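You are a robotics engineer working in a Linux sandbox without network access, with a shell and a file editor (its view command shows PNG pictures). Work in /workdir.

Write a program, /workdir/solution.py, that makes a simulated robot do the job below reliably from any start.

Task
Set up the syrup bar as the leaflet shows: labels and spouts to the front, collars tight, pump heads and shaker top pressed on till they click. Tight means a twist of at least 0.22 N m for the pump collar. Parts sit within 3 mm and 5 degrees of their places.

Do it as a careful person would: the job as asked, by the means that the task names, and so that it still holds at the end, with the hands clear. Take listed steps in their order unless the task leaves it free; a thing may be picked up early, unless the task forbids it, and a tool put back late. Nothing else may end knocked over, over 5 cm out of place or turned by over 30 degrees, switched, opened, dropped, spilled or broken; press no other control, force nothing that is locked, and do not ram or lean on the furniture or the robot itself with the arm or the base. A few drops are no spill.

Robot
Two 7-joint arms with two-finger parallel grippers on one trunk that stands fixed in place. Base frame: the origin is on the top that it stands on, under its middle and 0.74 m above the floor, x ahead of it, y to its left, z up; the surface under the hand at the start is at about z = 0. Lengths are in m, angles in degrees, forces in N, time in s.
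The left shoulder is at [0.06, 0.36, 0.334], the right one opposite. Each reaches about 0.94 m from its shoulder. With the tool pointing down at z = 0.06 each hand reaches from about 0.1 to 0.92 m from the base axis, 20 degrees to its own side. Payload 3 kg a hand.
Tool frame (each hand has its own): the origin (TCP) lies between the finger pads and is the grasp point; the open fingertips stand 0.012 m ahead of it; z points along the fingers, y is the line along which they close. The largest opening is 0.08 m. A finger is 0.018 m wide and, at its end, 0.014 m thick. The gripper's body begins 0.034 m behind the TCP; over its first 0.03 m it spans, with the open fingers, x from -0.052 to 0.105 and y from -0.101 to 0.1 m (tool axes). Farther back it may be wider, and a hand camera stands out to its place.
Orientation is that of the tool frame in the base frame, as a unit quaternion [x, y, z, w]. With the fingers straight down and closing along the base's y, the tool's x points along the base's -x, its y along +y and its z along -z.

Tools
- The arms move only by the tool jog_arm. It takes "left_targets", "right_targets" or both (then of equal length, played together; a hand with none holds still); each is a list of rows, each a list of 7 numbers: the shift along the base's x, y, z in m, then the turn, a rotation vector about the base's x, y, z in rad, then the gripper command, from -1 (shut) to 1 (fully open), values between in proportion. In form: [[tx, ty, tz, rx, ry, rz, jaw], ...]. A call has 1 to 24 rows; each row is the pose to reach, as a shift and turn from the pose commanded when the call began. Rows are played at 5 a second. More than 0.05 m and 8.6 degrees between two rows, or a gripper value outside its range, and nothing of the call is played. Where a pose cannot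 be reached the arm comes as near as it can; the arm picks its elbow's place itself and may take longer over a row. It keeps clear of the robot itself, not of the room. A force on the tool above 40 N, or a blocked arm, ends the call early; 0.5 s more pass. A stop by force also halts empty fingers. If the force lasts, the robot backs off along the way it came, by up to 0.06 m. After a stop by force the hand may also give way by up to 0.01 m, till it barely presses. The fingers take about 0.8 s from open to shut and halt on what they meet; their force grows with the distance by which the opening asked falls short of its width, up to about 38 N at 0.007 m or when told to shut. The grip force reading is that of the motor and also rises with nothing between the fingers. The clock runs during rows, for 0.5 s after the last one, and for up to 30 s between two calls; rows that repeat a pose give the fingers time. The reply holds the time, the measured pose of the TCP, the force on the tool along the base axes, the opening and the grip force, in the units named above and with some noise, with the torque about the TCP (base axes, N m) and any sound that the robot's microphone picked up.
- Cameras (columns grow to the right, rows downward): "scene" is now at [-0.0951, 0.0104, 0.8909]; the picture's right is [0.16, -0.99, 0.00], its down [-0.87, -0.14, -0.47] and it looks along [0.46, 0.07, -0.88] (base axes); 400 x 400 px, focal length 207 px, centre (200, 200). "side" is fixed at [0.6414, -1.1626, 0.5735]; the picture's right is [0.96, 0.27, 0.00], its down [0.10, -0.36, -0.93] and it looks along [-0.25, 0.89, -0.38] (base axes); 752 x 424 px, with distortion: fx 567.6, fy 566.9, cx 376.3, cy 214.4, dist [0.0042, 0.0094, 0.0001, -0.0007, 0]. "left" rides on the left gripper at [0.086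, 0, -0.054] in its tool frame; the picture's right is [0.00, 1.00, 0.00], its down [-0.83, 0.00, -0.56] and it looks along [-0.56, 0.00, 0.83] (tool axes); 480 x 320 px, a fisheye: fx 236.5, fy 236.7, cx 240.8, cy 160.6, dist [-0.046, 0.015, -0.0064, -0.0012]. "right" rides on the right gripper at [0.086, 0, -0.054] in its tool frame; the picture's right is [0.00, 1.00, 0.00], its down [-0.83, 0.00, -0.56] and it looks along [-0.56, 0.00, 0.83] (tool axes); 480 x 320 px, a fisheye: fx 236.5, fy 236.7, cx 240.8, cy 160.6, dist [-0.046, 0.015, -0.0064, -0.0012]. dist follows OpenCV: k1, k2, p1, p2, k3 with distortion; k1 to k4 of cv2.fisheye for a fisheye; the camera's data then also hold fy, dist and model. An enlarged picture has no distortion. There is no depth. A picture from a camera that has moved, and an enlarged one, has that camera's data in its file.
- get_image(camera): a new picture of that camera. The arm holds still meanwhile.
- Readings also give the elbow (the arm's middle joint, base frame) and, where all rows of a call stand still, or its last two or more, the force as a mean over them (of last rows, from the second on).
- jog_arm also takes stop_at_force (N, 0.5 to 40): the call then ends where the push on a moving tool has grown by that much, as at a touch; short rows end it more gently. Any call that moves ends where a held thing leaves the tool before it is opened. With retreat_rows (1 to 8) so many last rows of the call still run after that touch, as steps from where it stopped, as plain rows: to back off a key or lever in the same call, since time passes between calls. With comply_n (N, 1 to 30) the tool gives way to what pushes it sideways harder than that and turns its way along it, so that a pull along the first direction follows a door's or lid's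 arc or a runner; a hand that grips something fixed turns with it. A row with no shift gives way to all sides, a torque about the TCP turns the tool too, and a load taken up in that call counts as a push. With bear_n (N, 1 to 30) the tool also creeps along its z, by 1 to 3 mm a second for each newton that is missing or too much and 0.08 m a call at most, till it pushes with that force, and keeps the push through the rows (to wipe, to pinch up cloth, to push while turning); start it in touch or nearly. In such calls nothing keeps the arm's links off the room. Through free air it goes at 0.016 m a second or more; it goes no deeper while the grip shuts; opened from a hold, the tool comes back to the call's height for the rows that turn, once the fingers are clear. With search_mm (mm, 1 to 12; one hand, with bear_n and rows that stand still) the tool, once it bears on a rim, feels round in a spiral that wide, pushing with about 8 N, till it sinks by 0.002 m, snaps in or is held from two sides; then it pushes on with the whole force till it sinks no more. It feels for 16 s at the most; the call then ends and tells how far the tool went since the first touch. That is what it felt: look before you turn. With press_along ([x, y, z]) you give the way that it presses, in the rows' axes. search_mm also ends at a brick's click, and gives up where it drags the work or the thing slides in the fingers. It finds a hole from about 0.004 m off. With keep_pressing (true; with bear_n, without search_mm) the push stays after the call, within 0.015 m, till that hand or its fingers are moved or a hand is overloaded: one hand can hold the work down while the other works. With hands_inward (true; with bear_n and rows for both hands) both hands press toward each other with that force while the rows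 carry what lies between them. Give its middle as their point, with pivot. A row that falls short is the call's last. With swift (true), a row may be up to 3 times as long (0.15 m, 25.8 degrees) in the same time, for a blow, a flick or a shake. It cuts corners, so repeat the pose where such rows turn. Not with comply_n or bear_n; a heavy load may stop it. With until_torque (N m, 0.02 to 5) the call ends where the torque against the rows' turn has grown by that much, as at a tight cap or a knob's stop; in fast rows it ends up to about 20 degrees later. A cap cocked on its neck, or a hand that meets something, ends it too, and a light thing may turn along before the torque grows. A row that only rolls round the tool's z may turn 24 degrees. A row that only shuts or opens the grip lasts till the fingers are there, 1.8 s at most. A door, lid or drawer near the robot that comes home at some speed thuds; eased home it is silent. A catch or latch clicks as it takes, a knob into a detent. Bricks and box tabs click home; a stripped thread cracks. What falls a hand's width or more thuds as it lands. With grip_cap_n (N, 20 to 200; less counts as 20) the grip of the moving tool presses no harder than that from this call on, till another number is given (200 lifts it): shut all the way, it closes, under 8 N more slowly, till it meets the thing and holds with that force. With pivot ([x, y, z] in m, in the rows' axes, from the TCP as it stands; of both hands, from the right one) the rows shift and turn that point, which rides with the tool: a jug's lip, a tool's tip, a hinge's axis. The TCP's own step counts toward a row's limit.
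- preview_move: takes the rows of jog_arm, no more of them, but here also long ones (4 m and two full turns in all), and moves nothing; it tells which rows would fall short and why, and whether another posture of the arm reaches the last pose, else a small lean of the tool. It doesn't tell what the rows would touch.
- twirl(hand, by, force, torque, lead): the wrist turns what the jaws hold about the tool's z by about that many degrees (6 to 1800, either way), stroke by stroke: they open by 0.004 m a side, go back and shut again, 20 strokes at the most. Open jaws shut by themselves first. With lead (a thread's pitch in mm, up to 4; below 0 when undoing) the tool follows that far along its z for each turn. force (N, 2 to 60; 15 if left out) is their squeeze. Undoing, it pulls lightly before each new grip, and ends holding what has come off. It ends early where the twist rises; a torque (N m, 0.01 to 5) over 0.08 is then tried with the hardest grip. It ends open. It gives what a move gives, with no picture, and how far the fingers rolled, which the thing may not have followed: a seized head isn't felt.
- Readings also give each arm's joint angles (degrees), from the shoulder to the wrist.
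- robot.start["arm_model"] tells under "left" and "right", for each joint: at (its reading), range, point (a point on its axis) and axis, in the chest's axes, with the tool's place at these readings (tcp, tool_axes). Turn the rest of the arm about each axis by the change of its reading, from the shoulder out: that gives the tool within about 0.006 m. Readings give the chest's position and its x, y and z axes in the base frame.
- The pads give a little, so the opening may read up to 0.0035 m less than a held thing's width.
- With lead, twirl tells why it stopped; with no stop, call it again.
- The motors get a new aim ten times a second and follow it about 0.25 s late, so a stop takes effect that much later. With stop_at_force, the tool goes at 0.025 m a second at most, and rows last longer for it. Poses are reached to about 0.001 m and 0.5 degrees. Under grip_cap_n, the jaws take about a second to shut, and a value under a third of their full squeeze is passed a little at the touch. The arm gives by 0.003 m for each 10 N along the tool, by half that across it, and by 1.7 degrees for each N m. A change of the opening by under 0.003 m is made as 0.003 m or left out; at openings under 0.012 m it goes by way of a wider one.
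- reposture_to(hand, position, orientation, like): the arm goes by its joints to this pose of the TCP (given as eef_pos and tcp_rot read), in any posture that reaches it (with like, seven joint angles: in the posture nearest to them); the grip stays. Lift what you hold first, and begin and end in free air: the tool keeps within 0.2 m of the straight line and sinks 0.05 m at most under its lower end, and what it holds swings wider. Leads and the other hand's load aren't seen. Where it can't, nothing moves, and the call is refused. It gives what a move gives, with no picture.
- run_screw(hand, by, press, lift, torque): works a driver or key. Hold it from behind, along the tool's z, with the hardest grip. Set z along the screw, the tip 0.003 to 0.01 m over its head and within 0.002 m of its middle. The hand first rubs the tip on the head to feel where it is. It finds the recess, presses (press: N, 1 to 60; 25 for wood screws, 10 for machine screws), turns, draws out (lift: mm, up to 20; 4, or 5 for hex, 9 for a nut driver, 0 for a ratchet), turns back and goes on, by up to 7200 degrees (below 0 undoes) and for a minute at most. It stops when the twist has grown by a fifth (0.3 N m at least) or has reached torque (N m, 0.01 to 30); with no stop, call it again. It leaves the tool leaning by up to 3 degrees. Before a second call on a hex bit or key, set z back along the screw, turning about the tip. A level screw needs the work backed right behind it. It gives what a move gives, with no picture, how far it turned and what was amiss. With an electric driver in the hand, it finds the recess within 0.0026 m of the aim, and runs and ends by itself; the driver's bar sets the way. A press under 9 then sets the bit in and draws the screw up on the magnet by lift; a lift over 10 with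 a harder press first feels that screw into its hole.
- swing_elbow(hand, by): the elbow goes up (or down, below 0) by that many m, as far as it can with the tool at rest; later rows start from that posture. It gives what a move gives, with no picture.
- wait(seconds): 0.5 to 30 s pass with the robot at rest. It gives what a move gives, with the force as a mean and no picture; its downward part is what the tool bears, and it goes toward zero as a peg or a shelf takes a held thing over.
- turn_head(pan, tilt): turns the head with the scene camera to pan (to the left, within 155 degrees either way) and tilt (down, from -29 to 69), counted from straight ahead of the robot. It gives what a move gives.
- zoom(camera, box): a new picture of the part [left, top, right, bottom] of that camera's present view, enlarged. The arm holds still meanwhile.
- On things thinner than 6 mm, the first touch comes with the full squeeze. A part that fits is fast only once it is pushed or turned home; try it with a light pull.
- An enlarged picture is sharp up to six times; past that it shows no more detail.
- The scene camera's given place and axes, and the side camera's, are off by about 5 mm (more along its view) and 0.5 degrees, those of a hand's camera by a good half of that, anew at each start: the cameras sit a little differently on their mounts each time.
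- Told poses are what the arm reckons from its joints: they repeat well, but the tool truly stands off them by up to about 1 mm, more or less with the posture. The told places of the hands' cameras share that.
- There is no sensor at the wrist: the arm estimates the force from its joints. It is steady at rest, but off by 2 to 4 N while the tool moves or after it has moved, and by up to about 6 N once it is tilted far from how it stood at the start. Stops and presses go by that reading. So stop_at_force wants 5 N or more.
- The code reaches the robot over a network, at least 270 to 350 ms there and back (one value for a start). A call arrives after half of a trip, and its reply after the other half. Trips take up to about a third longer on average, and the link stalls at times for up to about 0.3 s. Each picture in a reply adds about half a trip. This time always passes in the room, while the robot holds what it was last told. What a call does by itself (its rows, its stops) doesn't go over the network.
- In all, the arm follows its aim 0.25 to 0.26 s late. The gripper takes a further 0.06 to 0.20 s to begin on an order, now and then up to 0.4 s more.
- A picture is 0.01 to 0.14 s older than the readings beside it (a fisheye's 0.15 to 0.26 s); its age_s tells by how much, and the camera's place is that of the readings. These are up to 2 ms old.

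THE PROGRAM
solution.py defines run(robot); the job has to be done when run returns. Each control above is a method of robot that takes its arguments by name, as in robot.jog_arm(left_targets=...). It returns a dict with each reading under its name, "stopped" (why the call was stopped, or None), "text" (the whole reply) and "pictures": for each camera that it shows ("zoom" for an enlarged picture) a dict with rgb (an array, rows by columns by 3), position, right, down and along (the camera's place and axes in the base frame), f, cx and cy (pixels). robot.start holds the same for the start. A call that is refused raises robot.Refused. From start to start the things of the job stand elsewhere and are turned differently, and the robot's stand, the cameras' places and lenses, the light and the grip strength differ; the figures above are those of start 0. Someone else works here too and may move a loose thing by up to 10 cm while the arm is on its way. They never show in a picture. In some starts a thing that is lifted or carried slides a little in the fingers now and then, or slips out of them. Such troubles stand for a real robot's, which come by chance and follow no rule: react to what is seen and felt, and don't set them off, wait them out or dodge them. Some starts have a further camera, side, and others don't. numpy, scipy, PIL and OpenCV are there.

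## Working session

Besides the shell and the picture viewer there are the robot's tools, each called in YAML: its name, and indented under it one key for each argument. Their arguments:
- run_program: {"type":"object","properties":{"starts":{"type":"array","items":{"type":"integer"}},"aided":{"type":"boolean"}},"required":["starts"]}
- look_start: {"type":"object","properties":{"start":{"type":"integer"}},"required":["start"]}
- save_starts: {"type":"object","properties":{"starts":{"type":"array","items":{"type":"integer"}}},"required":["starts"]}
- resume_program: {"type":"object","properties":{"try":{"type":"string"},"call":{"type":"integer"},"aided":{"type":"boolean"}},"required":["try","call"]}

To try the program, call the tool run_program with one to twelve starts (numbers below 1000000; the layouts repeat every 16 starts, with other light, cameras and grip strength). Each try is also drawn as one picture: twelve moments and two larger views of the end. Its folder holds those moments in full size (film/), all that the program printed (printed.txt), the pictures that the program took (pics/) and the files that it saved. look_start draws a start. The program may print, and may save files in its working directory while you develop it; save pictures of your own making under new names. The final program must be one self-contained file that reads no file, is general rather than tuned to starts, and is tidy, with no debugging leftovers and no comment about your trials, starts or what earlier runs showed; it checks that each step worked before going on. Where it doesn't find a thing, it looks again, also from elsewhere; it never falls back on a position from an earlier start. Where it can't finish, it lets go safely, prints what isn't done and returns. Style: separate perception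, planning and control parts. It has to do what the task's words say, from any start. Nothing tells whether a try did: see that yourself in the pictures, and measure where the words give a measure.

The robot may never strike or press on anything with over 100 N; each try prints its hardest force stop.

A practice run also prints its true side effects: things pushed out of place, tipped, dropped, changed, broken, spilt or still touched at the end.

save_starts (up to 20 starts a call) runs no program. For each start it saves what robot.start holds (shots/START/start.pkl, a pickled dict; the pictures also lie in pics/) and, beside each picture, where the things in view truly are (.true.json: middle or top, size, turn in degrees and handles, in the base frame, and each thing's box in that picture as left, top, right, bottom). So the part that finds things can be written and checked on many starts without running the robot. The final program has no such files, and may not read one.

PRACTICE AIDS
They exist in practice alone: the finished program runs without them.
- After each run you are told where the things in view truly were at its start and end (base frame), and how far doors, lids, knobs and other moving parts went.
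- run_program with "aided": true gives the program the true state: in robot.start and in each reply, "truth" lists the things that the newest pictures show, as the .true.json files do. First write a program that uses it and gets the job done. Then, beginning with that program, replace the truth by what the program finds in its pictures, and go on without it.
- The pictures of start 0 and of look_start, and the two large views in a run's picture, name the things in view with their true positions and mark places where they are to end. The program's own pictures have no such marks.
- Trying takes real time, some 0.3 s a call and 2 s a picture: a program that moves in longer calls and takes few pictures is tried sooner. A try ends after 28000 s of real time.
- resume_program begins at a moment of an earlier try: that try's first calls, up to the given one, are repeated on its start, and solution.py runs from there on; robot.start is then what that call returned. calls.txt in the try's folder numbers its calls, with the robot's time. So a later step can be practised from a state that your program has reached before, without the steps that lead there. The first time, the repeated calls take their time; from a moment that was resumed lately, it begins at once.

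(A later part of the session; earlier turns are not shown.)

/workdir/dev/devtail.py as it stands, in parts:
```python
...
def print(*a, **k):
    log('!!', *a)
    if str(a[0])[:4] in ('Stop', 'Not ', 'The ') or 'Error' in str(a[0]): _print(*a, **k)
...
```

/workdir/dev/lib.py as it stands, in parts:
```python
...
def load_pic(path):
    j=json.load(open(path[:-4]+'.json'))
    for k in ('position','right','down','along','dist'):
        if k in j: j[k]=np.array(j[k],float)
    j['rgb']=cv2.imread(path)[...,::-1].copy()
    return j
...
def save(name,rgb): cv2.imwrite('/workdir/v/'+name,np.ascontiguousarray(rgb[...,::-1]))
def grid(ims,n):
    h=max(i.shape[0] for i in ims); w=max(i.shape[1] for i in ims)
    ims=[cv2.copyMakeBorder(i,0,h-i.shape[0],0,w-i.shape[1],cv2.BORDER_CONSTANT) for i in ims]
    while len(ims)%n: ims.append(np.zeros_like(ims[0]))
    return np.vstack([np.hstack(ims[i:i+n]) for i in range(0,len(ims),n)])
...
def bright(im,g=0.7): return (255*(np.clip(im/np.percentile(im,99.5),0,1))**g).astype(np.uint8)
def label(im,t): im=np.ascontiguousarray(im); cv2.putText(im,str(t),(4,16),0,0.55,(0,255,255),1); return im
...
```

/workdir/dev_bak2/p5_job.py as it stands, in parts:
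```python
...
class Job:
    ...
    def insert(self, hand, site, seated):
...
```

View /workdir/v/a.png

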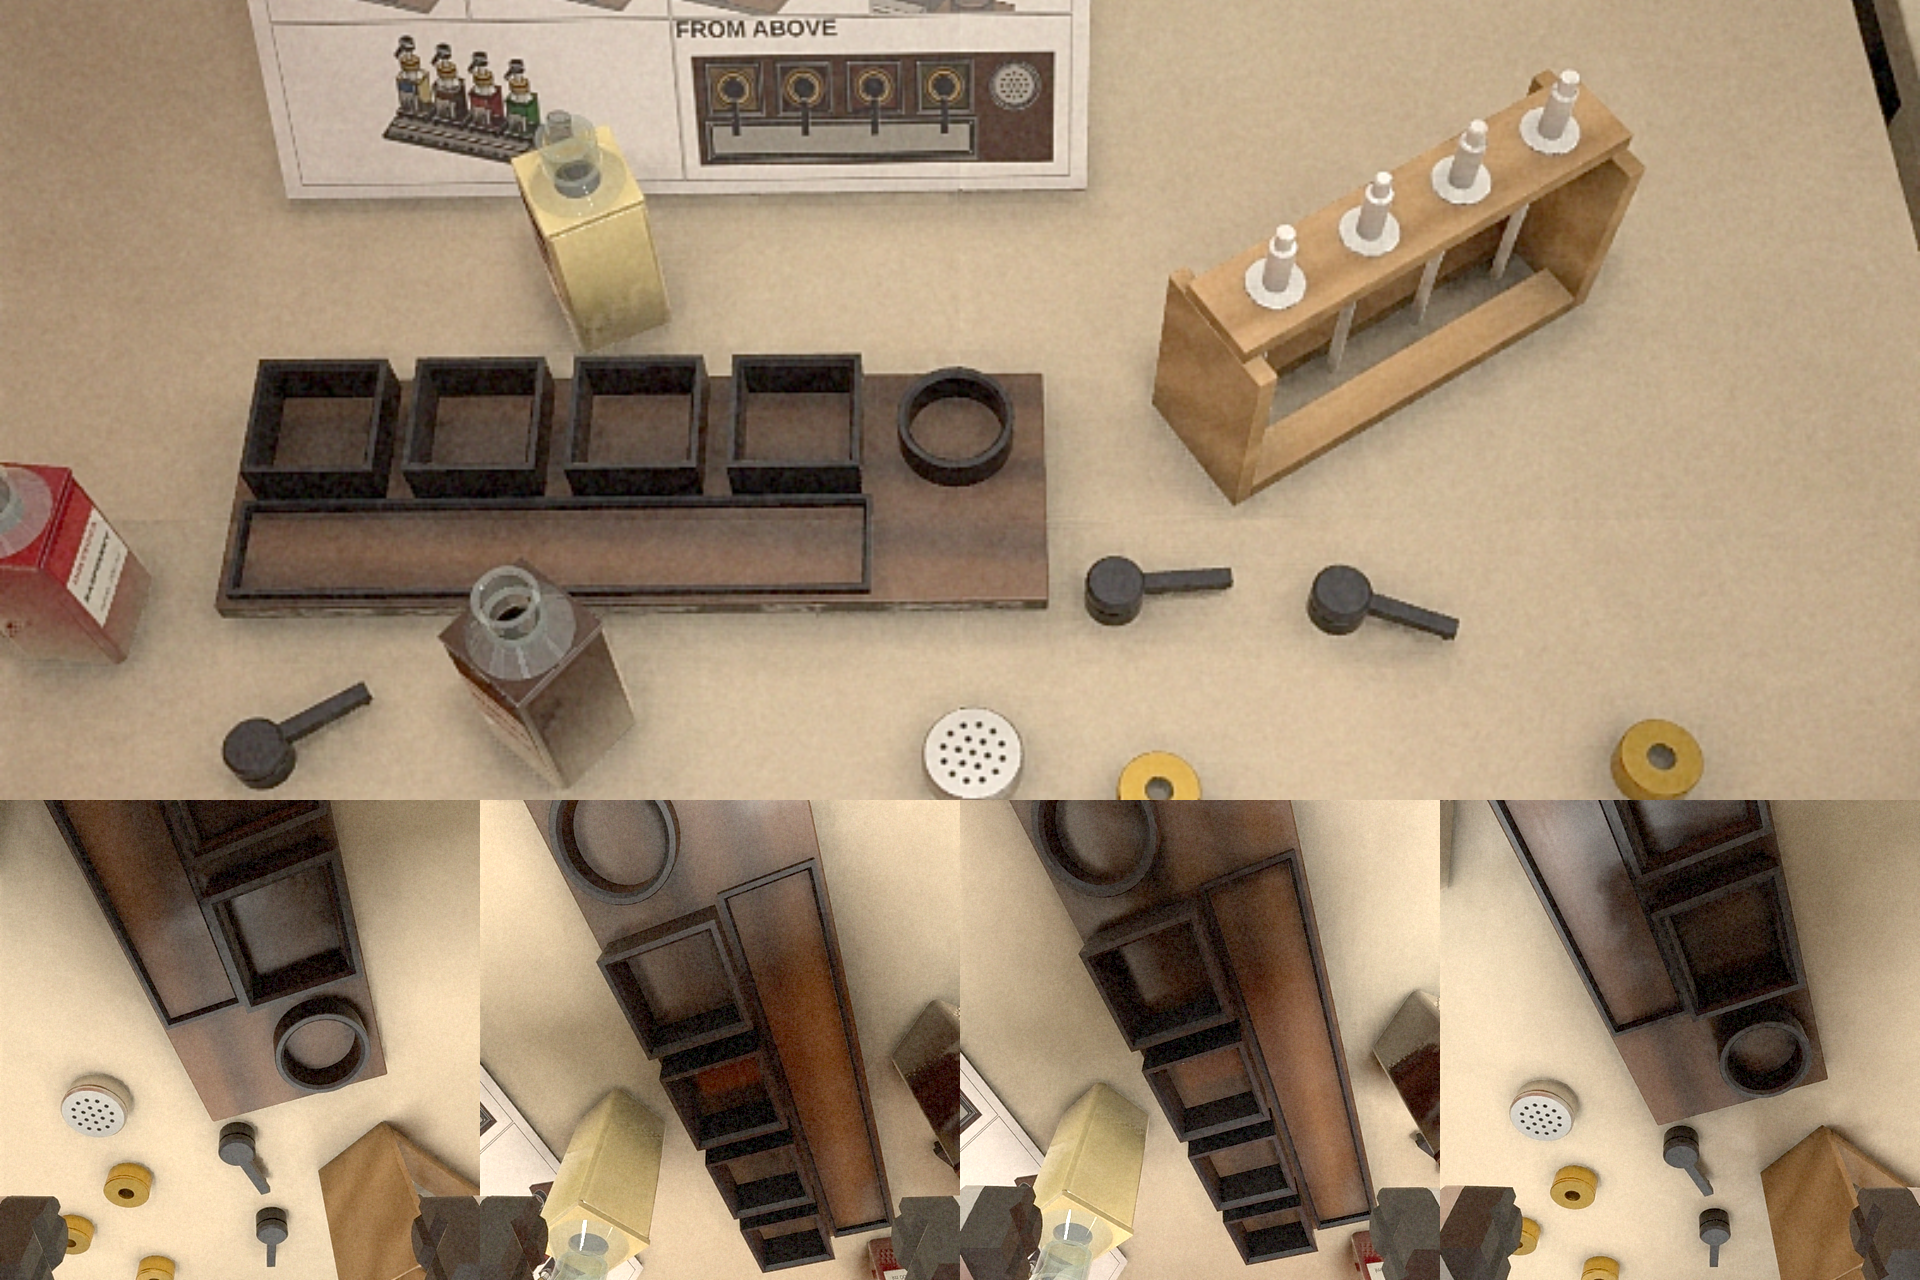

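```bash
cd /workdir && export OMP_NUM_THREADS=1 OPENBLAS_NUM_THREADS=1 && awk 'NR>=560' runs/047_start400/calls.txt | tr '\n' ';'; ls runs/047_start400/pics | grep png | sort -n | tail -22 | tr '\n' ' '; python3 - <<'EOF'
import sys; sys.path.insert(0,'/workdir/dev')
from lib import *
d='/workdir/runs/047_start400/pics/'
fs=sorted(glob.glob(d+'*_zoom.png'),key=lambda f:int(f.split('/')[-1].split('_')[0]))[-20:]
ims=[]
for f in fs:
    p=load_pic(f); print(f[-12:],p['position'],p['along']); ims.append(label(cv2.resize(bright(p['rgb']),(380,380)),f[-12:-9]))
save('a.png',grid(ims,5))
EOF
```

```text
560 1319.0 s jog_arm;561 1320.0 s jog_arm;562 1321.0 s jog_arm;563 1324.7 s jog_arm;564 1326.1 s jog_arm;565 1327.7 s jog_arm;566 1328.0 s zoom;567 1337.9 s reposture_to;568 1340.8 s reposture_to;569 1343.9 s reposture_to;570 1345.6 s reposture_to;571 1346.6 s jog_arm;572 1346.9 s zoom;573 1348.6 s jog_arm;574 1351.4 s jog_arm;575 1351.7 s zoom;576 1353.1 s jog_arm;577 1354.2 s jog_arm;578 1356.1 s jog_arm;579 1357.5 s jog_arm;580 1360.0 s reposture_to;581 1363.2 s reposture_to;582 1364.6 s reposture_to;583 1364.9 s zoom;584 1366.7 s jog_arm;585 1369.0 s jog_arm;586 1370.0 s jog_arm;587 1371.0 s jog_arm;588 1372.0 s jog_arm;589 1373.0 s jog_arm;590 1375.0 s jog_arm;591 1376.8 s jog_arm;592 1394.2 s jog_arm;593 1396.4 s jog_arm;594 1399.1 s jog_arm;595 1400.9 s jog_arm;596 1402.5 s jog_arm;597 1408.1 s reposture_to;598 1411.8 s reposture_to;599 1413.0 s reposture_to;600 1414.5 s jog_arm;601 1417.6 s jog_arm;602 1421.4 s jog_arm;603 1423.4 s jog_arm;604 1425.0 s jog_arm;605 1430.8 s jog_arm;606 1432.9 s reposture_to;607 1433.2 s zoom;608 1436.3 s reposture_to;609 1437.7 s jog_arm;610 1440.8 s jog_arm;611 1444.1 s jog_arm;612 1447.3 s jog_arm;613 1448.9 s jog_arm;614 1450.1 s jog_arm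;615 1452.0 s jog_arm;616 1455.1 s jog_arm;617 1458.9 s jog_arm;618 1460.9 s jog_arm;619 1462.5 s jog_arm;620 1464.1 s jog_arm;621 1466.2 s reposture_to;622 1466.5 s zoom;623 1468.8 s reposture_to;624 1469.1 s zoom;625 1483.4 s reposture_to;626 1484.6 s reposture_to;627 1484.9 s zoom;628 1490.5 s zoom;629 1496.3 s zoom;630 1501.9 s zoom;631 1507.1 s zoom;632 1513.2 s zoom;633 1518.8 s zoom;634 1525.7 s reposture_to;635 1529.1 s reposture_to;564_zoom.png 567_zoom.png 579_zoom.png 590_zoom.png 593_zoom.png 598_zoom.png 601_zoom.png 608_zoom.png 620_zoom.png 626_zoom.png 629_zoom.png 637_zoom.png 662_zoom.png 677_zoom.png 680_zoom.png 683_zoom.png 684_zoom.png 685_zoom.png 686_zoom.png 687_zoom.png 688_zoom.png 689_zoom.png 579_zoom.png [ 0.5394 -0.0685  0.2924] [-0.5317  0.1955 -0.824 ]
590_zoom.png [ 0.5376 -0.0709  0.2479] [-0.5237  0.2067 -0.8265]
593_zoom.png [ 0.4578 -0.1748  0.3982] [-0.0009  0.563  -0.8265]
598_zoom.png [0.4745 0.5428 0.1434] [-0.3802 -0.6559 -0.6521]
601_zoom.png [0.4647 0.5273 0.0758] [-0.3805 -0.6556 -0.6522]
608_zoom.png [ 0.4086 -0.2002  0.142 ] [ 0.3844  0.6547 -0.651 ]
620_zoom.png [ 0.3993 -0.2143  0.16  ] [ 0.3879  0.6515 -0.652 ]
626_zoom.png [ 0.2536 -0.0408  0.0883] [-0.8756  0.0059 -0.4829]
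629_zoom.png [ 0.2216 -0.0414  0.026 ] [-0.8755  0.0069 -0.4831]
637_zoom.png [ 0.5452 -0.1657  0.1506] [-0.7589  0.4353 -0.4843]
662_zoom.png [ 0.3918 -0.2333  0.2889] [ 0.2834  0.4889 -0.825 ]
677_zoom.png [ 0.3919 -0.2336  0.2895] [ 0.2826  0.4854 -0.8274]
680_zoom.png [ 0.3752 -0.2625  0.3419] [ 0.2825  0.486  -0.827 ]
683_zoom.png [ 0.4101 -0.0879  0.1995] [ 0.5095 -0.2404 -0.8262]
684_zoom.png [ 0.4101 -0.0879  0.1995] [ 0.5095 -0.2404 -0.8262]
685_zoom.png [ 0.4101 -0.0879  0.1995] [ 0.5095 -0.2404 -0.8262]
686_zoom.png [ 0.4101 -0.0879  0.1995] [ 0.5095 -0.2404 -0.8262]
687_zoom.png [ 0.4101 -0.0879  0.1995] [ 0.5095 -0.2404 -0.8262]
688_zoom.png [ 0.4101 -0.088   0.1995] [ 0.5095 -0.2405 -0.8262]
689_zoom.png [ 0.4101 -0.088   0.1995] [ 0.5095 -0.2405 -0.8262]
```

View /workdir/v/a.png

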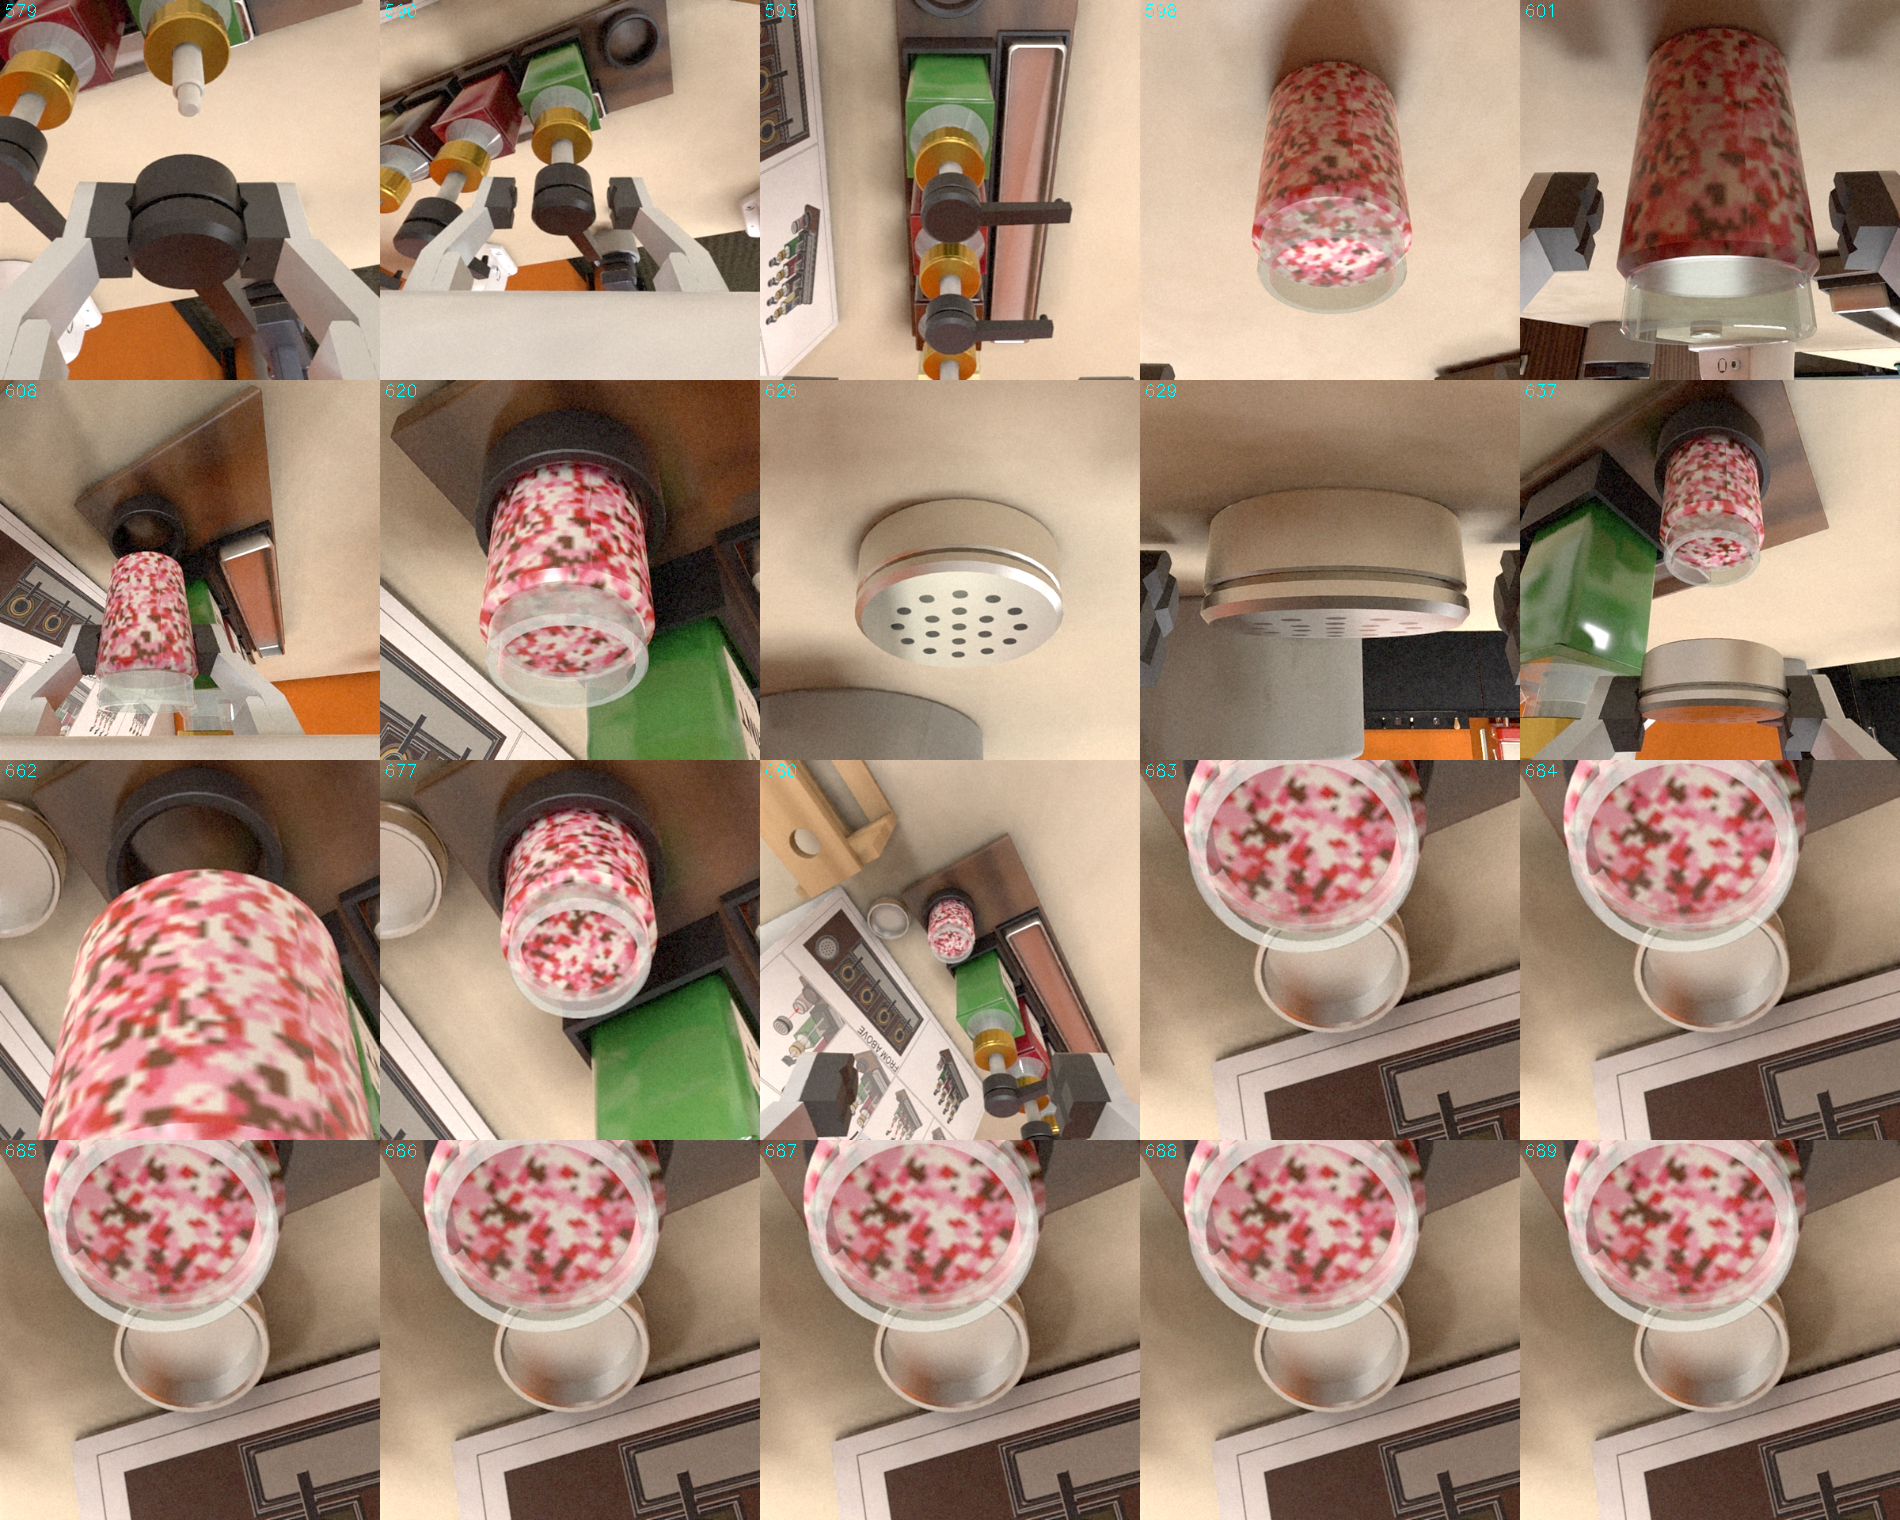

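View /workdir/runs/047_start400/film.png

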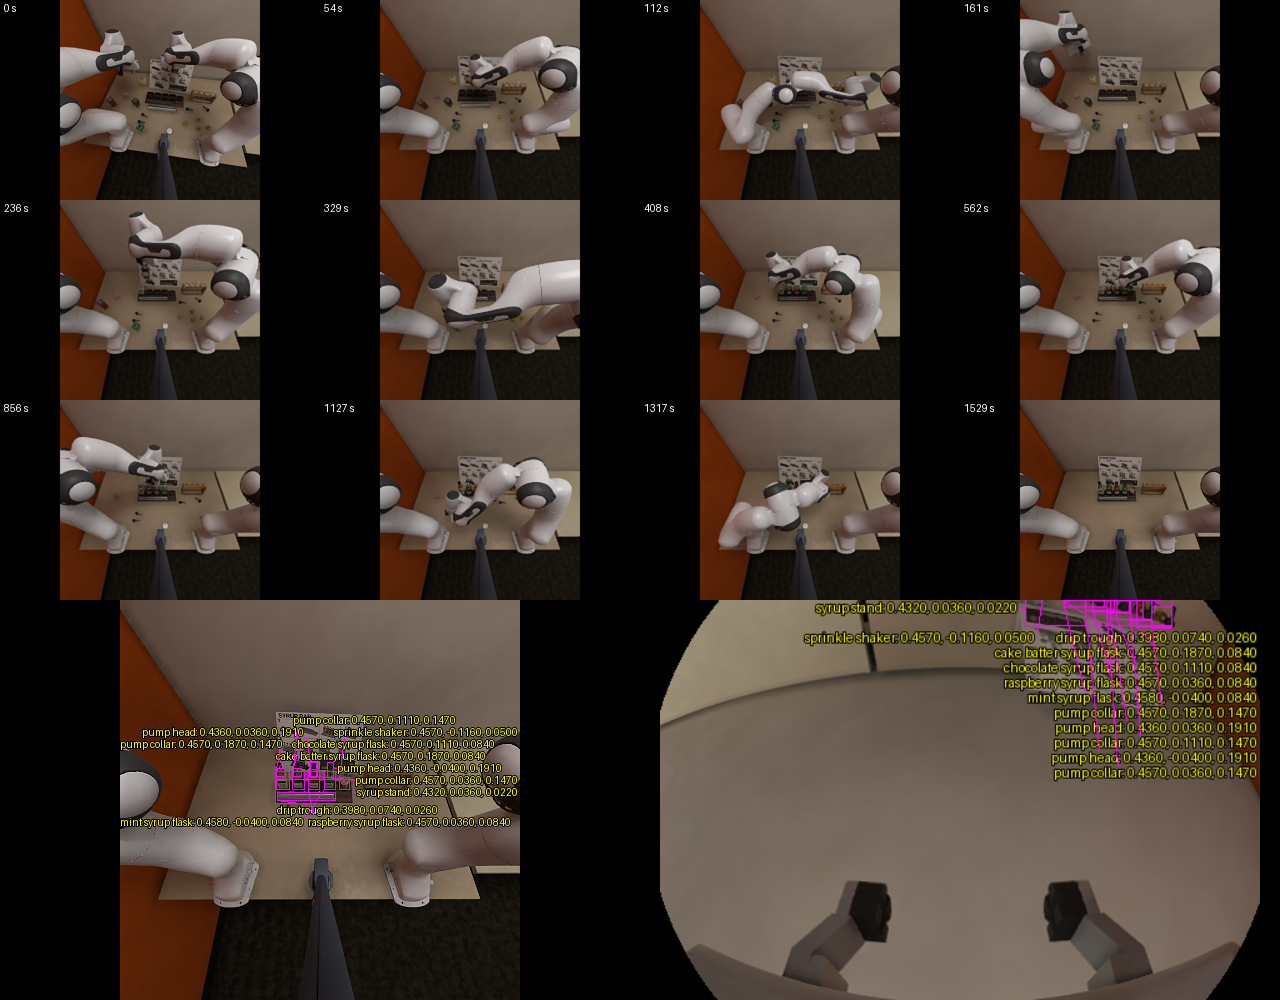

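```bash
cd /workdir && export OMP_NUM_THREADS=1 OPENBLAS_NUM_THREADS=1 && cat dev/fitlib.py | head -60; sed -n '/def top_shape/,/^def /p' dev/p1_shapes.py; grep -n "SHAKER" dev/p1_shapes.py
```

```text
exec(open('/workdir/dev/offjob.py').read())
sys.path.insert(0,'/workdir/dev'); from lib import *
_src=open('/workdir/dev/off.py').read(); exec(_src[_src.index('def overlay'):])
CEN = {'stand': (0, 0, .022), 'drip trough': (0, 0, .01), 'pump': (0, 0, .078), 'pump collar': (0, 0, .0085), 'pump head': (0, -.0205, .0105), 'sprinkle shaker': (0, 0, .034), 'shaker top': (0, 0, .008)}
def fits(run, pick=lambda f: True):
    F=[f for f in pickle.load(open(f'/workdir/runs/{run}/fits.pkl','rb')) if pick(f)]
    meta=pickle.load(open(f'/workdir/runs/{run}/pics.pkl','rb'))
    files=[f for f in sorted(glob.glob(f'/workdir/runs/{run}/pics/*zoom.png'),key=lambda f:int(f.split('/')[-1].split('_')[0])) if not f.split('/')[-1].startswith('000_')][-len(meta):]
    byn={m['n']:f for m,f in zip(meta,files)}
    for f in F:
        p=Picture(load_pic(byn[f['n']]),f['camera'],blockers=[Solid(*b) for b in f['blockers']]); p.pose=f['eye']; f['pic']=p; f['S']=_SHAPES[f['shape']]; f['run']=run
    return F
def err(f,T):
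    t=f['truth']
    return (apply(T,CEN.get(f['shape'],(0,0,.0675)))-t['centre'])*1000 if t else np.full(3,np.nan)
def top_shape():
    rings = [(0.0231, z) for z in (0.0, 0.0121, 0.014, 0.0161)] + [(0.0215, 0.0177), (0.0207, 0.0)]
    body = round_shape("shaker top", [(0.0232, 0.0, 0.0161)], rings, 0.0177)
    dots = [circle(0.0015, 0.0177, 6, *middle[:2]) for radius, count in ((0, 1), (0.0068, 6), (0.0136, 12))
            for middle in circle(radius, 0, count)]
    solids = body.bulk + [cylinder(0.0213, (0.016, 0.0177))]
    return replace(body, marks=dots, opaque=solids, bulk=solids, symmetry=np.pi / 3)


def trough_shape():
215:SHAKER = round_shape("sprinkle shaker", [(0.022, 0.002, 0.0547)],
217:SHAKER.bulk = SHAKER.bulk + [cylinder(0.0196, (0.054, 0.068))]
219:SHAKER.barrels = 2 * (SHAKER.barrels + [(0.0195, 0.058, 0.067, 0, 0)])
224:FALLEN = {PUMP: [LYING_PUMP], SHAKER: [toppled(SHAKER, 0.03)], **{flask: [toppled(flask, 0.055)] for flask in FLASKS},
```

```bash
cd /workdir && cat dev/devtail.py; cat dev/p1_shapes.py | sed -n 1,135p
```

```text
# ---- development logger ----
import time as _time, pickle as _pickle, traceback as _tb
_LOG = open('log.txt', 'w'); _T0 = _time.time(); _PICS = []; _FITS = []
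np.set_printoptions(precision=2, suppress=True, linewidth=250)
def log(*a): _LOG.write(" ".join(map(str, a)) + "\n"); _LOG.flush()
class _Spy:
    def __init__(s, robot): s.robot = robot; s.start = robot.start; s.Refused = robot.Refused; s.n = 0; s.last = robot.start; s.truth = []; s.known = {}
    def __getattr__(s, name):
        def call(**k):
            s.n += 1
            kk = {a: (round(b, 3) if isinstance(b, float) else b) for a, b in k.items() if a not in ('left_targets', 'right_targets', 'position', 'orientation', 'like', 'hand')}
            try: r = getattr(s.robot, name)(**k)
            except s.robot.Refused as e:
                log(f'#{s.n}', name, kk, 'REFUSED', e, k.get('hand'), np.round(k.get('position', 0), 3).tolist(), np.round(k.get('like', 0), 1).tolist()); s.n -= 1; raise
            if 'truth' in r:
                s.truth = r['truth']
                for t in s.truth:
                    old = s.known.setdefault(t['name'], [])
                    if not any(np.linalg.norm(np.subtract(t['centre'], c)) < .008 for c in old):
                        if s.n > 30 and (t['foot_top_z'][0] < .012 or t['tilt'] > 15): log(f'   #{s.n} TRUTH new place', t['name'], t['centre'], t['yaw'], t['tilt'])
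                        old.append(t['centre'])
            if name in ('zoom', 'get_image'):
                pic = list(r['pictures'].values())[0]
                _PICS.append(dict(n=s.n, camera=k['camera'], kind=name, position=pic['position'], cx=pic['cx'], truth=r.get('truth'),
                                  **{a: s.last[a] for a in ('left_eef_pos', 'left_tcp_rot', 'right_eef_pos', 'right_tcp_rot', 'left_width', 'right_width')}))
                log(f'#{s.n}', name, kk); return r
            if 'left_eef_pos' in r: s.last = r
            h = s.h = 'left' if 'left_targets' in k or k.get('hand') == 'left' else 'right' if name != 'wait' else getattr(s, '__dict__').get('h', 'left')
            extra = [l for l in r['text'].split('\n') if not l.startswith(('left_', 'right_', 'chest', 'head pan', 'time_s', 'left joints', 'right joints', 'stops so far'))]
            rows = k.get(h + '_targets')
            log(f'#{s.n}', name, kk or '', h[0], (f'd={(np.array(rows[-1][:3]) * 1000).round(1)}{f" r{np.degrees(np.linalg.norm(rows[-1][3:6])):.1f}" if np.linalg.norm(rows[-1][3:6]) > .01 else ""} j={rows[-1][6]:.2f} n={len(rows)}' if rows else ''), 't', r.get('time_s'), 'p', r.get(h + '_eef_pos'), 'F', r.get(h + '_ft_force'), 'T', r.get(h + '_ft_torque'),
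                'w', r.get(h + '_width'), r.get(h + '_grip_force'), f"q {r.get(h + '_joint angles')} dq {np.abs(np.array(r.get(h + '_joint angles')) - k['like']).max():.0f}" if name == 'reposture_to' else '', ' | '.join(extra))
            return r
        return call
def key(s): return s.name if s is s.kind else f'{s.name}#{FALLEN[s.kind].index(s) if s in FALLEN[s.kind] else 0}'
def truth_of(shape, T, within=.03):
    while shape is not shape.kind: shape, T = shape.righted, T @ shape.rest
    n = 'syrup stand' if shape is STAND else shape.name.replace(' flask', ' syrup flask')
    c = {STAND: (0, 0, .022), TROUGH: (0, 0, .01), PUMP: (0, 0, .078), COLLAR: (0, 0, .0085), HEAD: (0, -.0205, .0105), SHAKER: (0, 0, .034), TOP: (0, 0, .008)}.get(shape, (0, 0, .0675))
    P = apply(T, c); L = [t for t in SPY.truth if t['name'] == n]
    t = min(L, key=lambda t: np.linalg.norm(P - t['centre'])) if L else None
    return (t, P) if t and np.linalg.norm(P - t['centre']) < within else (None, P)
def truth_error(shape, T):
    t, P = truth_of(shape, T)
    return f"ERR {((P - t['centre']) * 1000).round(1)} yaw {np.degrees(wrap(yaw_of(T) - t['yaw'] * DEG, shape.symmetry or 1e-6)):.1f} tilt {np.degrees(lean_of(T)):.1f}/{t['tilt']}" if t else ''
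def _record(kind, shape, T, picture, fit, **more):
    _FITS.append(dict(kind=kind, n=SPY.n, shape=key(shape), T=T, camera=picture.camera, eye=picture.pose, blockers=[(b.frame, b.half, b.radius) for b in picture.blockers],
                      fit=fit.pose, support=fit.support, truth=truth_of(shape, T)[0], **more))
_in_hand, _locate, _calibrate, _measure, _fill = locate_in_hand, locate, calibrate, Scout.measure, Job.fill
def locate_in_hand(shape, T, tool, picture, *a):
    fit = _in_hand(shape, T, tool, picture, *a); change = inverse(tool) @ fit.pose @ inverse(T) @ tool
    _record('hand', shape, T, picture, fit, tool=tool)
    log(f'   #{SPY.n} in hand', round(fit.support, 2), len(fit.sure), (change[:3, 3] * 1000).round(1), np.degrees(Rotation.from_matrix(change[:3, :3]).as_rotvec()).round(1), truth_error(shape, fit.pose), '| before', truth_error(shape, T))
    return fit
_relocate = relocate
def relocate(*a):
    global _LAST
    _LAST = _relocate(*a); return _LAST
def calibrate(shape, pictures, *a, **k):
    fit, mount = _calibrate(shape, pictures, *a, **k)
    log('   calibrated', pictures[0].camera, truth_error(shape, fit)); return fit, mount
def _logged_measure(self, thing, picture, *a, **k):
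    T = thing.pose
    try: return _measure(self, thing, picture, *a, **k)
    finally:
        fit = _LAST; _record('rest', thing.shape, T, picture, fit, args=a, looks=self.looks_of(thing) is not thing.shape, placed=thing.placed)
        log(f'   #{SPY.n} measure', key(thing.shape), round(fit.support, 2), len(fit.sure), 'moved', ((fit.pose[:3, 3] - T[:3, 3]) * 1000).round(1), round(np.degrees(wrap(yaw_of(fit.pose) - yaw_of(T))), 1), truth_error(thing.shape, fit.pose))
def _logged_fill(self, site, *a):
    global JOB; JOB = self
    log('==', site.name); checkpoint(self)
    if site is self.sites[0]: show_room(self.room)
    r = _fill(self, site, *a)
    log('   done', site.name, [(t['name'][:11], t['centre'], t['yaw'], t['tilt']) for t in SPY.truth if np.linalg.norm(t['centre'][:2] - site.pose[:2, 3]) < .03 and 'stand' not in t['name']]); return r
_print = print
def print(*a, **k):
    log('!!', *a)
    if str(a[0])[:4] in ('Stop', 'Not ', 'The ') or 'Error' in str(a[0]): _print(*a, **k)
_add = Room.add
def _logged_add(self, shape, T):
    log(f'   #{SPY.n} found', key(shape), (T[:3, 3] * 1000).round(), truth_error(shape, T)); return _add(self, shape, T)
Scout.measure, Job.fill, Room.add = _logged_measure, _logged_fill, _logged_add
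def show_room(room):
    log('area', room.area.tolist())
    for t in room.things: log('  ', t.shape.name, t.pose[:3, 3] * 1000, round(np.degrees(yaw_of(t.pose))), {k: round(float(v), 2) for k, v in t.signs.items()} or '', truth_error(t.shape, t.pose))
_run = run if 'run' in globals() else None
def run(robot):
    global SPY, _START
    SPY = _Spy(robot); _START = dict(robot.start)
    try:
        (globals().get('experiment') or _run)(SPY)
        if 'JOB' in globals():
            uv = JOB.scout.cameras.picture(SPY.get_image(camera='scene')['pictures']['scene'], 'scene').project(JOB.room.all(STAND)[0].pose[:3, 3] + .1 * UP)
            cv2.imwrite('end.png', JOB.scout.cameras.zoom('scene', uv - 52, uv + 52)['rgb'][..., ::-1]); _pickle.dump(SPY.truth, open('end.pkl', 'wb'))
    except Exception:
        log(_tb.format_exc()); print(_tb.format_exc()[-200:])
    finally:
        log('REAL', round(_time.time() - _T0), 'cpu', round(_time.process_time()), 'MB', __import__('resource').getrusage(0).ru_maxrss // 1024); _pickle.dump(_PICS, open('pics.pkl', 'wb')); _pickle.dump(_FITS, open('fits.pkl', 'wb'))
_SHAPES = {key(s): s for s in [STAND, TROUGH, HEAD, TOP, RACK, LEAFLET, PUMP, COLLAR, SHAKER] + FLASKS + sum(FALLEN.values(), [])}
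_SHAPES['x'] = Shape('x', HEAD.creases, HEAD.opaque, HEAD.bulk)
def checkpoint(job, tag=''):
    th = job.room.things + job.room.lost; ix = lambda t: None if t is None else th.index(t)
    d = dict(things=[{**vars(t), 'shape': key(t.shape), 'carrier': ix(t.carrier)} for t in th], lost=len(job.room.lost), area=job.room.area, sites=[ix(s.thing) for s in job.sites], done=[s.done for s in job.sites], fast=[s.fast for s in job.sites], mounts=job.scout.cameras.mounts,
             jaws=job.body.jaws, aims=job.body.aims, loads={h: l and (ix(l.thing), vars(l.hold), l.held) for h, l in job.mover.loads.items()}, unseen=job.scout.unseen, start=_START, last={k: v for k, v in job.body.readings.items() if k != 'pictures'})
    _pickle.dump(d, open(f'cp_{SPY.n}.pkl', 'wb')); log('CHECKPOINT', SPY.n, tag, 'cpu', round(_time.process_time()), 'real', round(_time.time() - _T0))
def restore(robot, path):
    global _START
    d = _pickle.load(open(path, 'rb')); robot.start = _START = d['start']; robot.n = int(path.split('_')[-1][:-4]); robot.last = d['last']
    job = Job(robot); job.body.readings = d['last']; job.body.jaws = d['jaws']; job.body.aims = d['aims']; job.room.area = d['area']; job.scout.cameras.mounts = d['mounts']; job.scout.unseen = d['unseen']
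    for t in d['things']:
        job.room.things.append(Thing(_SHAPES[t['shape']], t['pose'])); vars(job.room.things[-1]).update({k: v for k, v in t.items() if k != 'shape'})
    th = job.room.things; job.sites = leaflet_steps(job.room.all(STAND)[0])
    for t in th: t.carrier = None if t.carrier is None else th[t.carrier]
    k = len(th) - d['lost']; job.room.things, job.room.lost = th[:k], th[k:]
    for s, i, k in zip(job.sites, d['sites'], d['done']): s.thing, s.done = None if i is None else th[i], k
    for s, k in zip(job.sites, d.get('fast', d['done'])): s.fast = k
    job.mover.loads.update({h: l and Load(th[l[0]], Hold(**l[1]), l[2], th[l[0]].pose) for h, l in d['loads'].items()})
    return job


# ======================================================================================================
# The things. A thing's frame stands at the middle of its foot, z up, with its front toward -y.
# ======================================================================================================

def segment(a, b, spacing):
    a, b = np.array(a, float), np.array(b, float)
    count = max(2, int(np.linalg.norm(b - a) / spacing))
    t = (np.arange(count)[:, None] + 0.75) / (count + 0.5)
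    return np.hstack([a + t * (b - a), np.tile(unit(b - a), (count, 1))])


def circle(radius, z, count, x=0.0, y=0.0):
    angle = np.arange(count) * 2 * np.pi / count
    c, s, one = np.cos(angle), np.sin(angle), np.ones(count)
    return np.stack([x + radius * c, y + radius * s, z * one, -s, c, 0 * one], 1)


def placed(rows, T):
    """Rows of edge points and tangents, moved by T."""
    return np.hstack([apply(T, rows[:, :3]), rows[:, 3:] @ T[:3, :3].T])


def rectangle(x, y, z, spacing, corner=0.0):
    return ([segment((x[0] + corner, v, z), (x[1] - corner, v, z), spacing) for v in y]
            + [segment((u, y[0] + corner, z), (u, y[1] - corner, z), spacing) for u in x])


def span(middle, half):
    return middle - half, middle + half


def walls(x, y, z, thickness):
    return [box((x[0], x[0] + thickness), y, z), box((x[1] - thickness, x[1]), y, z),
            box(x, (y[0], y[0] + thickness), z), box(x, (y[1] - thickness, y[1]), z)]


@dataclass(eq=False)
class Shape:
    """`creases` are rows of edge points with their tangents and `barrels` (radius, z0, z1, x, y) the round parts
    whose outline is seen. `opaque` solids hide what lies behind them and `bulk` is kept clear of. `lid` is the height of
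    the level face that is looked for, with `marks` that show only from well above. The edges repeat after a turn by
    `symmetry` (0 for any turn)."""
    name: str
    creases: list
    opaque: list
    bulk: list
    barrels: list = field(default_factory=list)
    lid: float = 0.0
    symmetry: float = 0.0
    marks: list = field(default_factory=list)

    @property
    def kind(self):
        return self

    @property
    def points(self):
        return np.vstack(self.creases)[:, :3]

    @property
    def radius(self):
        return np.linalg.norm(self.points[:, :2], axis=1).max()

    def edges(self, eye):
        rows = self.creases + (self.marks if eye[2] - self.lid > 0.45 * np.hypot(*eye[:2]) else [])
        for radius, z0, z1, *middle in self.barrels:
            dx, dy = eye[:2] - middle
            for side in (-1, 1) if np.hypot(dx, dy) > 2 * radius else ():
                angle = np.arctan2(dy, dx) + side * np.arccos(radius / np.hypot(dx, dy))
                outward = np.array([np.cos(angle), np.sin(angle)])
                if (outward * middle >= 0).all():
                    x, y = middle + radius * outward
                    rows.append(segment((x, y, z0), (x, y, z1), max((radius + np.hypot(*middle) / 2) / 6, 0.001)))
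        return rows


@dataclass(eq=False)
class Fallen(Shape):
    """A part as it may lie after a fall. About a quarter turn round its y makes it the shape `righted`, whose
    frame has the pose `rest` in this one's. From a lean of `slack` it rocks the rest of the way by itself."""
    righted: Shape = None
    rest: np.ndarray = None
    slack: float = 0.0

    @property
    def kind(self):
        return self.righted.kind

    @property
    def risen(self):
        """The pose in which it is let go so as to stand at the origin."""
        T = inverse(self.rest) @ pose(rotation=turn("y", -self.slack))
        return raised(T, -apply(T, self.points)[:, 2].min())

    def edges(self, eye):
        return [placed(rows, self.rest) for rows in self.righted.edges(apply(inverse(self.rest), eye))]


def toppled(shape, middle, lean=90, roll=0, slack=0):
    """The shape fallen toward -x, with what was the height `middle` of its axis above the origin (angles in degrees)."""
    T = pose(rotation=turn("y", -lean * DEG) @ turn("z", roll * DEG))
    rest = shifted(T, -middle * T[:3, 2] * [1, 1, 0] - apply(T, shape.points)[:, 2].min() * UP)
    return Fallen(shape.name, [placed(rows, rest) for rows in shape.creases], moved(shape.opaque, rest), moved(shape.bulk, rest),
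                  lid=apply(rest, middle * UP)[2], symmetry=2 * np.pi, righted=shape, rest=rest, slack=slack * DEG)


def overturned(lying, slack=0):
    """A part on its head, from its shape on its side."""
    shape = toppled(lying, lying.lid, 180 - lean_of(lying.rest) / DEG, slack=slack)
    return replace(shape, lid=shape.points[:, 2].max(), symmetry=2 * np.pi * (shape.kind is HEAD))


FLOOR_Z = 0.016
POCKET_X, POCKET_Y = (-0.152, -0.076, 0.0, 0.076), 0.0255
RING_X, TROUGH_X, TROUGH_Y = 0.152, -0.038, -0.0335


def stand_shape():
    plate = span(0, 0.1948), span(0, 0.0623)
    rim, bed = (span(TROUGH_X, 0.15), span(TROUGH_Y, 0.025)), (span(TROUGH_X, 0.146), span(TROUGH_Y, 0.021))
    creases = rectangle(*plate, FLOOR_Z - 0.0003, 0.005, 0.003) + rectangle(*plate, 0.0003, 0.005, 0.003)
    creases += rectangle(*rim, 0.022, 0.008) + rectangle(*bed, 0.022, 0.008) + rectangle(*bed, FLOOR_Z, 0.008)
    creases += [circle(0.0276, 0.036, 36, RING_X, POCKET_Y), circle(0.0247, 0.036, 36, RING_X, POCKET_Y),
                circle(0.0276, FLOOR_Z, 24, RING_X, POCKET_Y)]
    opaque = [box(*plate, (0.001, FLOOR_Z - 0.001)), cylinder(0.0276, (0.01, 0.036), RING_X, POCKET_Y)] + walls(*rim, (0.01, 0.022), 0.004)
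    for x in POCKET_X:
        for half, z, spacing in ((0.031, 0.044, 0.005), (0.028, 0.044, 0.005), (0.031, FLOOR_Z, 0.008), (0.026, FLOOR_Z, 0.008)):
            creases += rectangle(span(x, half), span(POCKET_Y, half), z, spacing)
        opaque += walls(span(x, 0.031), span(POCKET_Y, 0.031), (0.01, 0.044), 0.003)
    bulk = [box(*plate, (0, 0.022)), box((-0.183, 0.107), span(POCKET_Y, 0.031), (0, 0.044)),
            cylinder(0.028, (0, 0.036), RING_X, POCKET_Y)]
    return Shape("stand", creases, opaque, bulk, lid=FLOOR_Z, symmetry=2 * np.pi)
```

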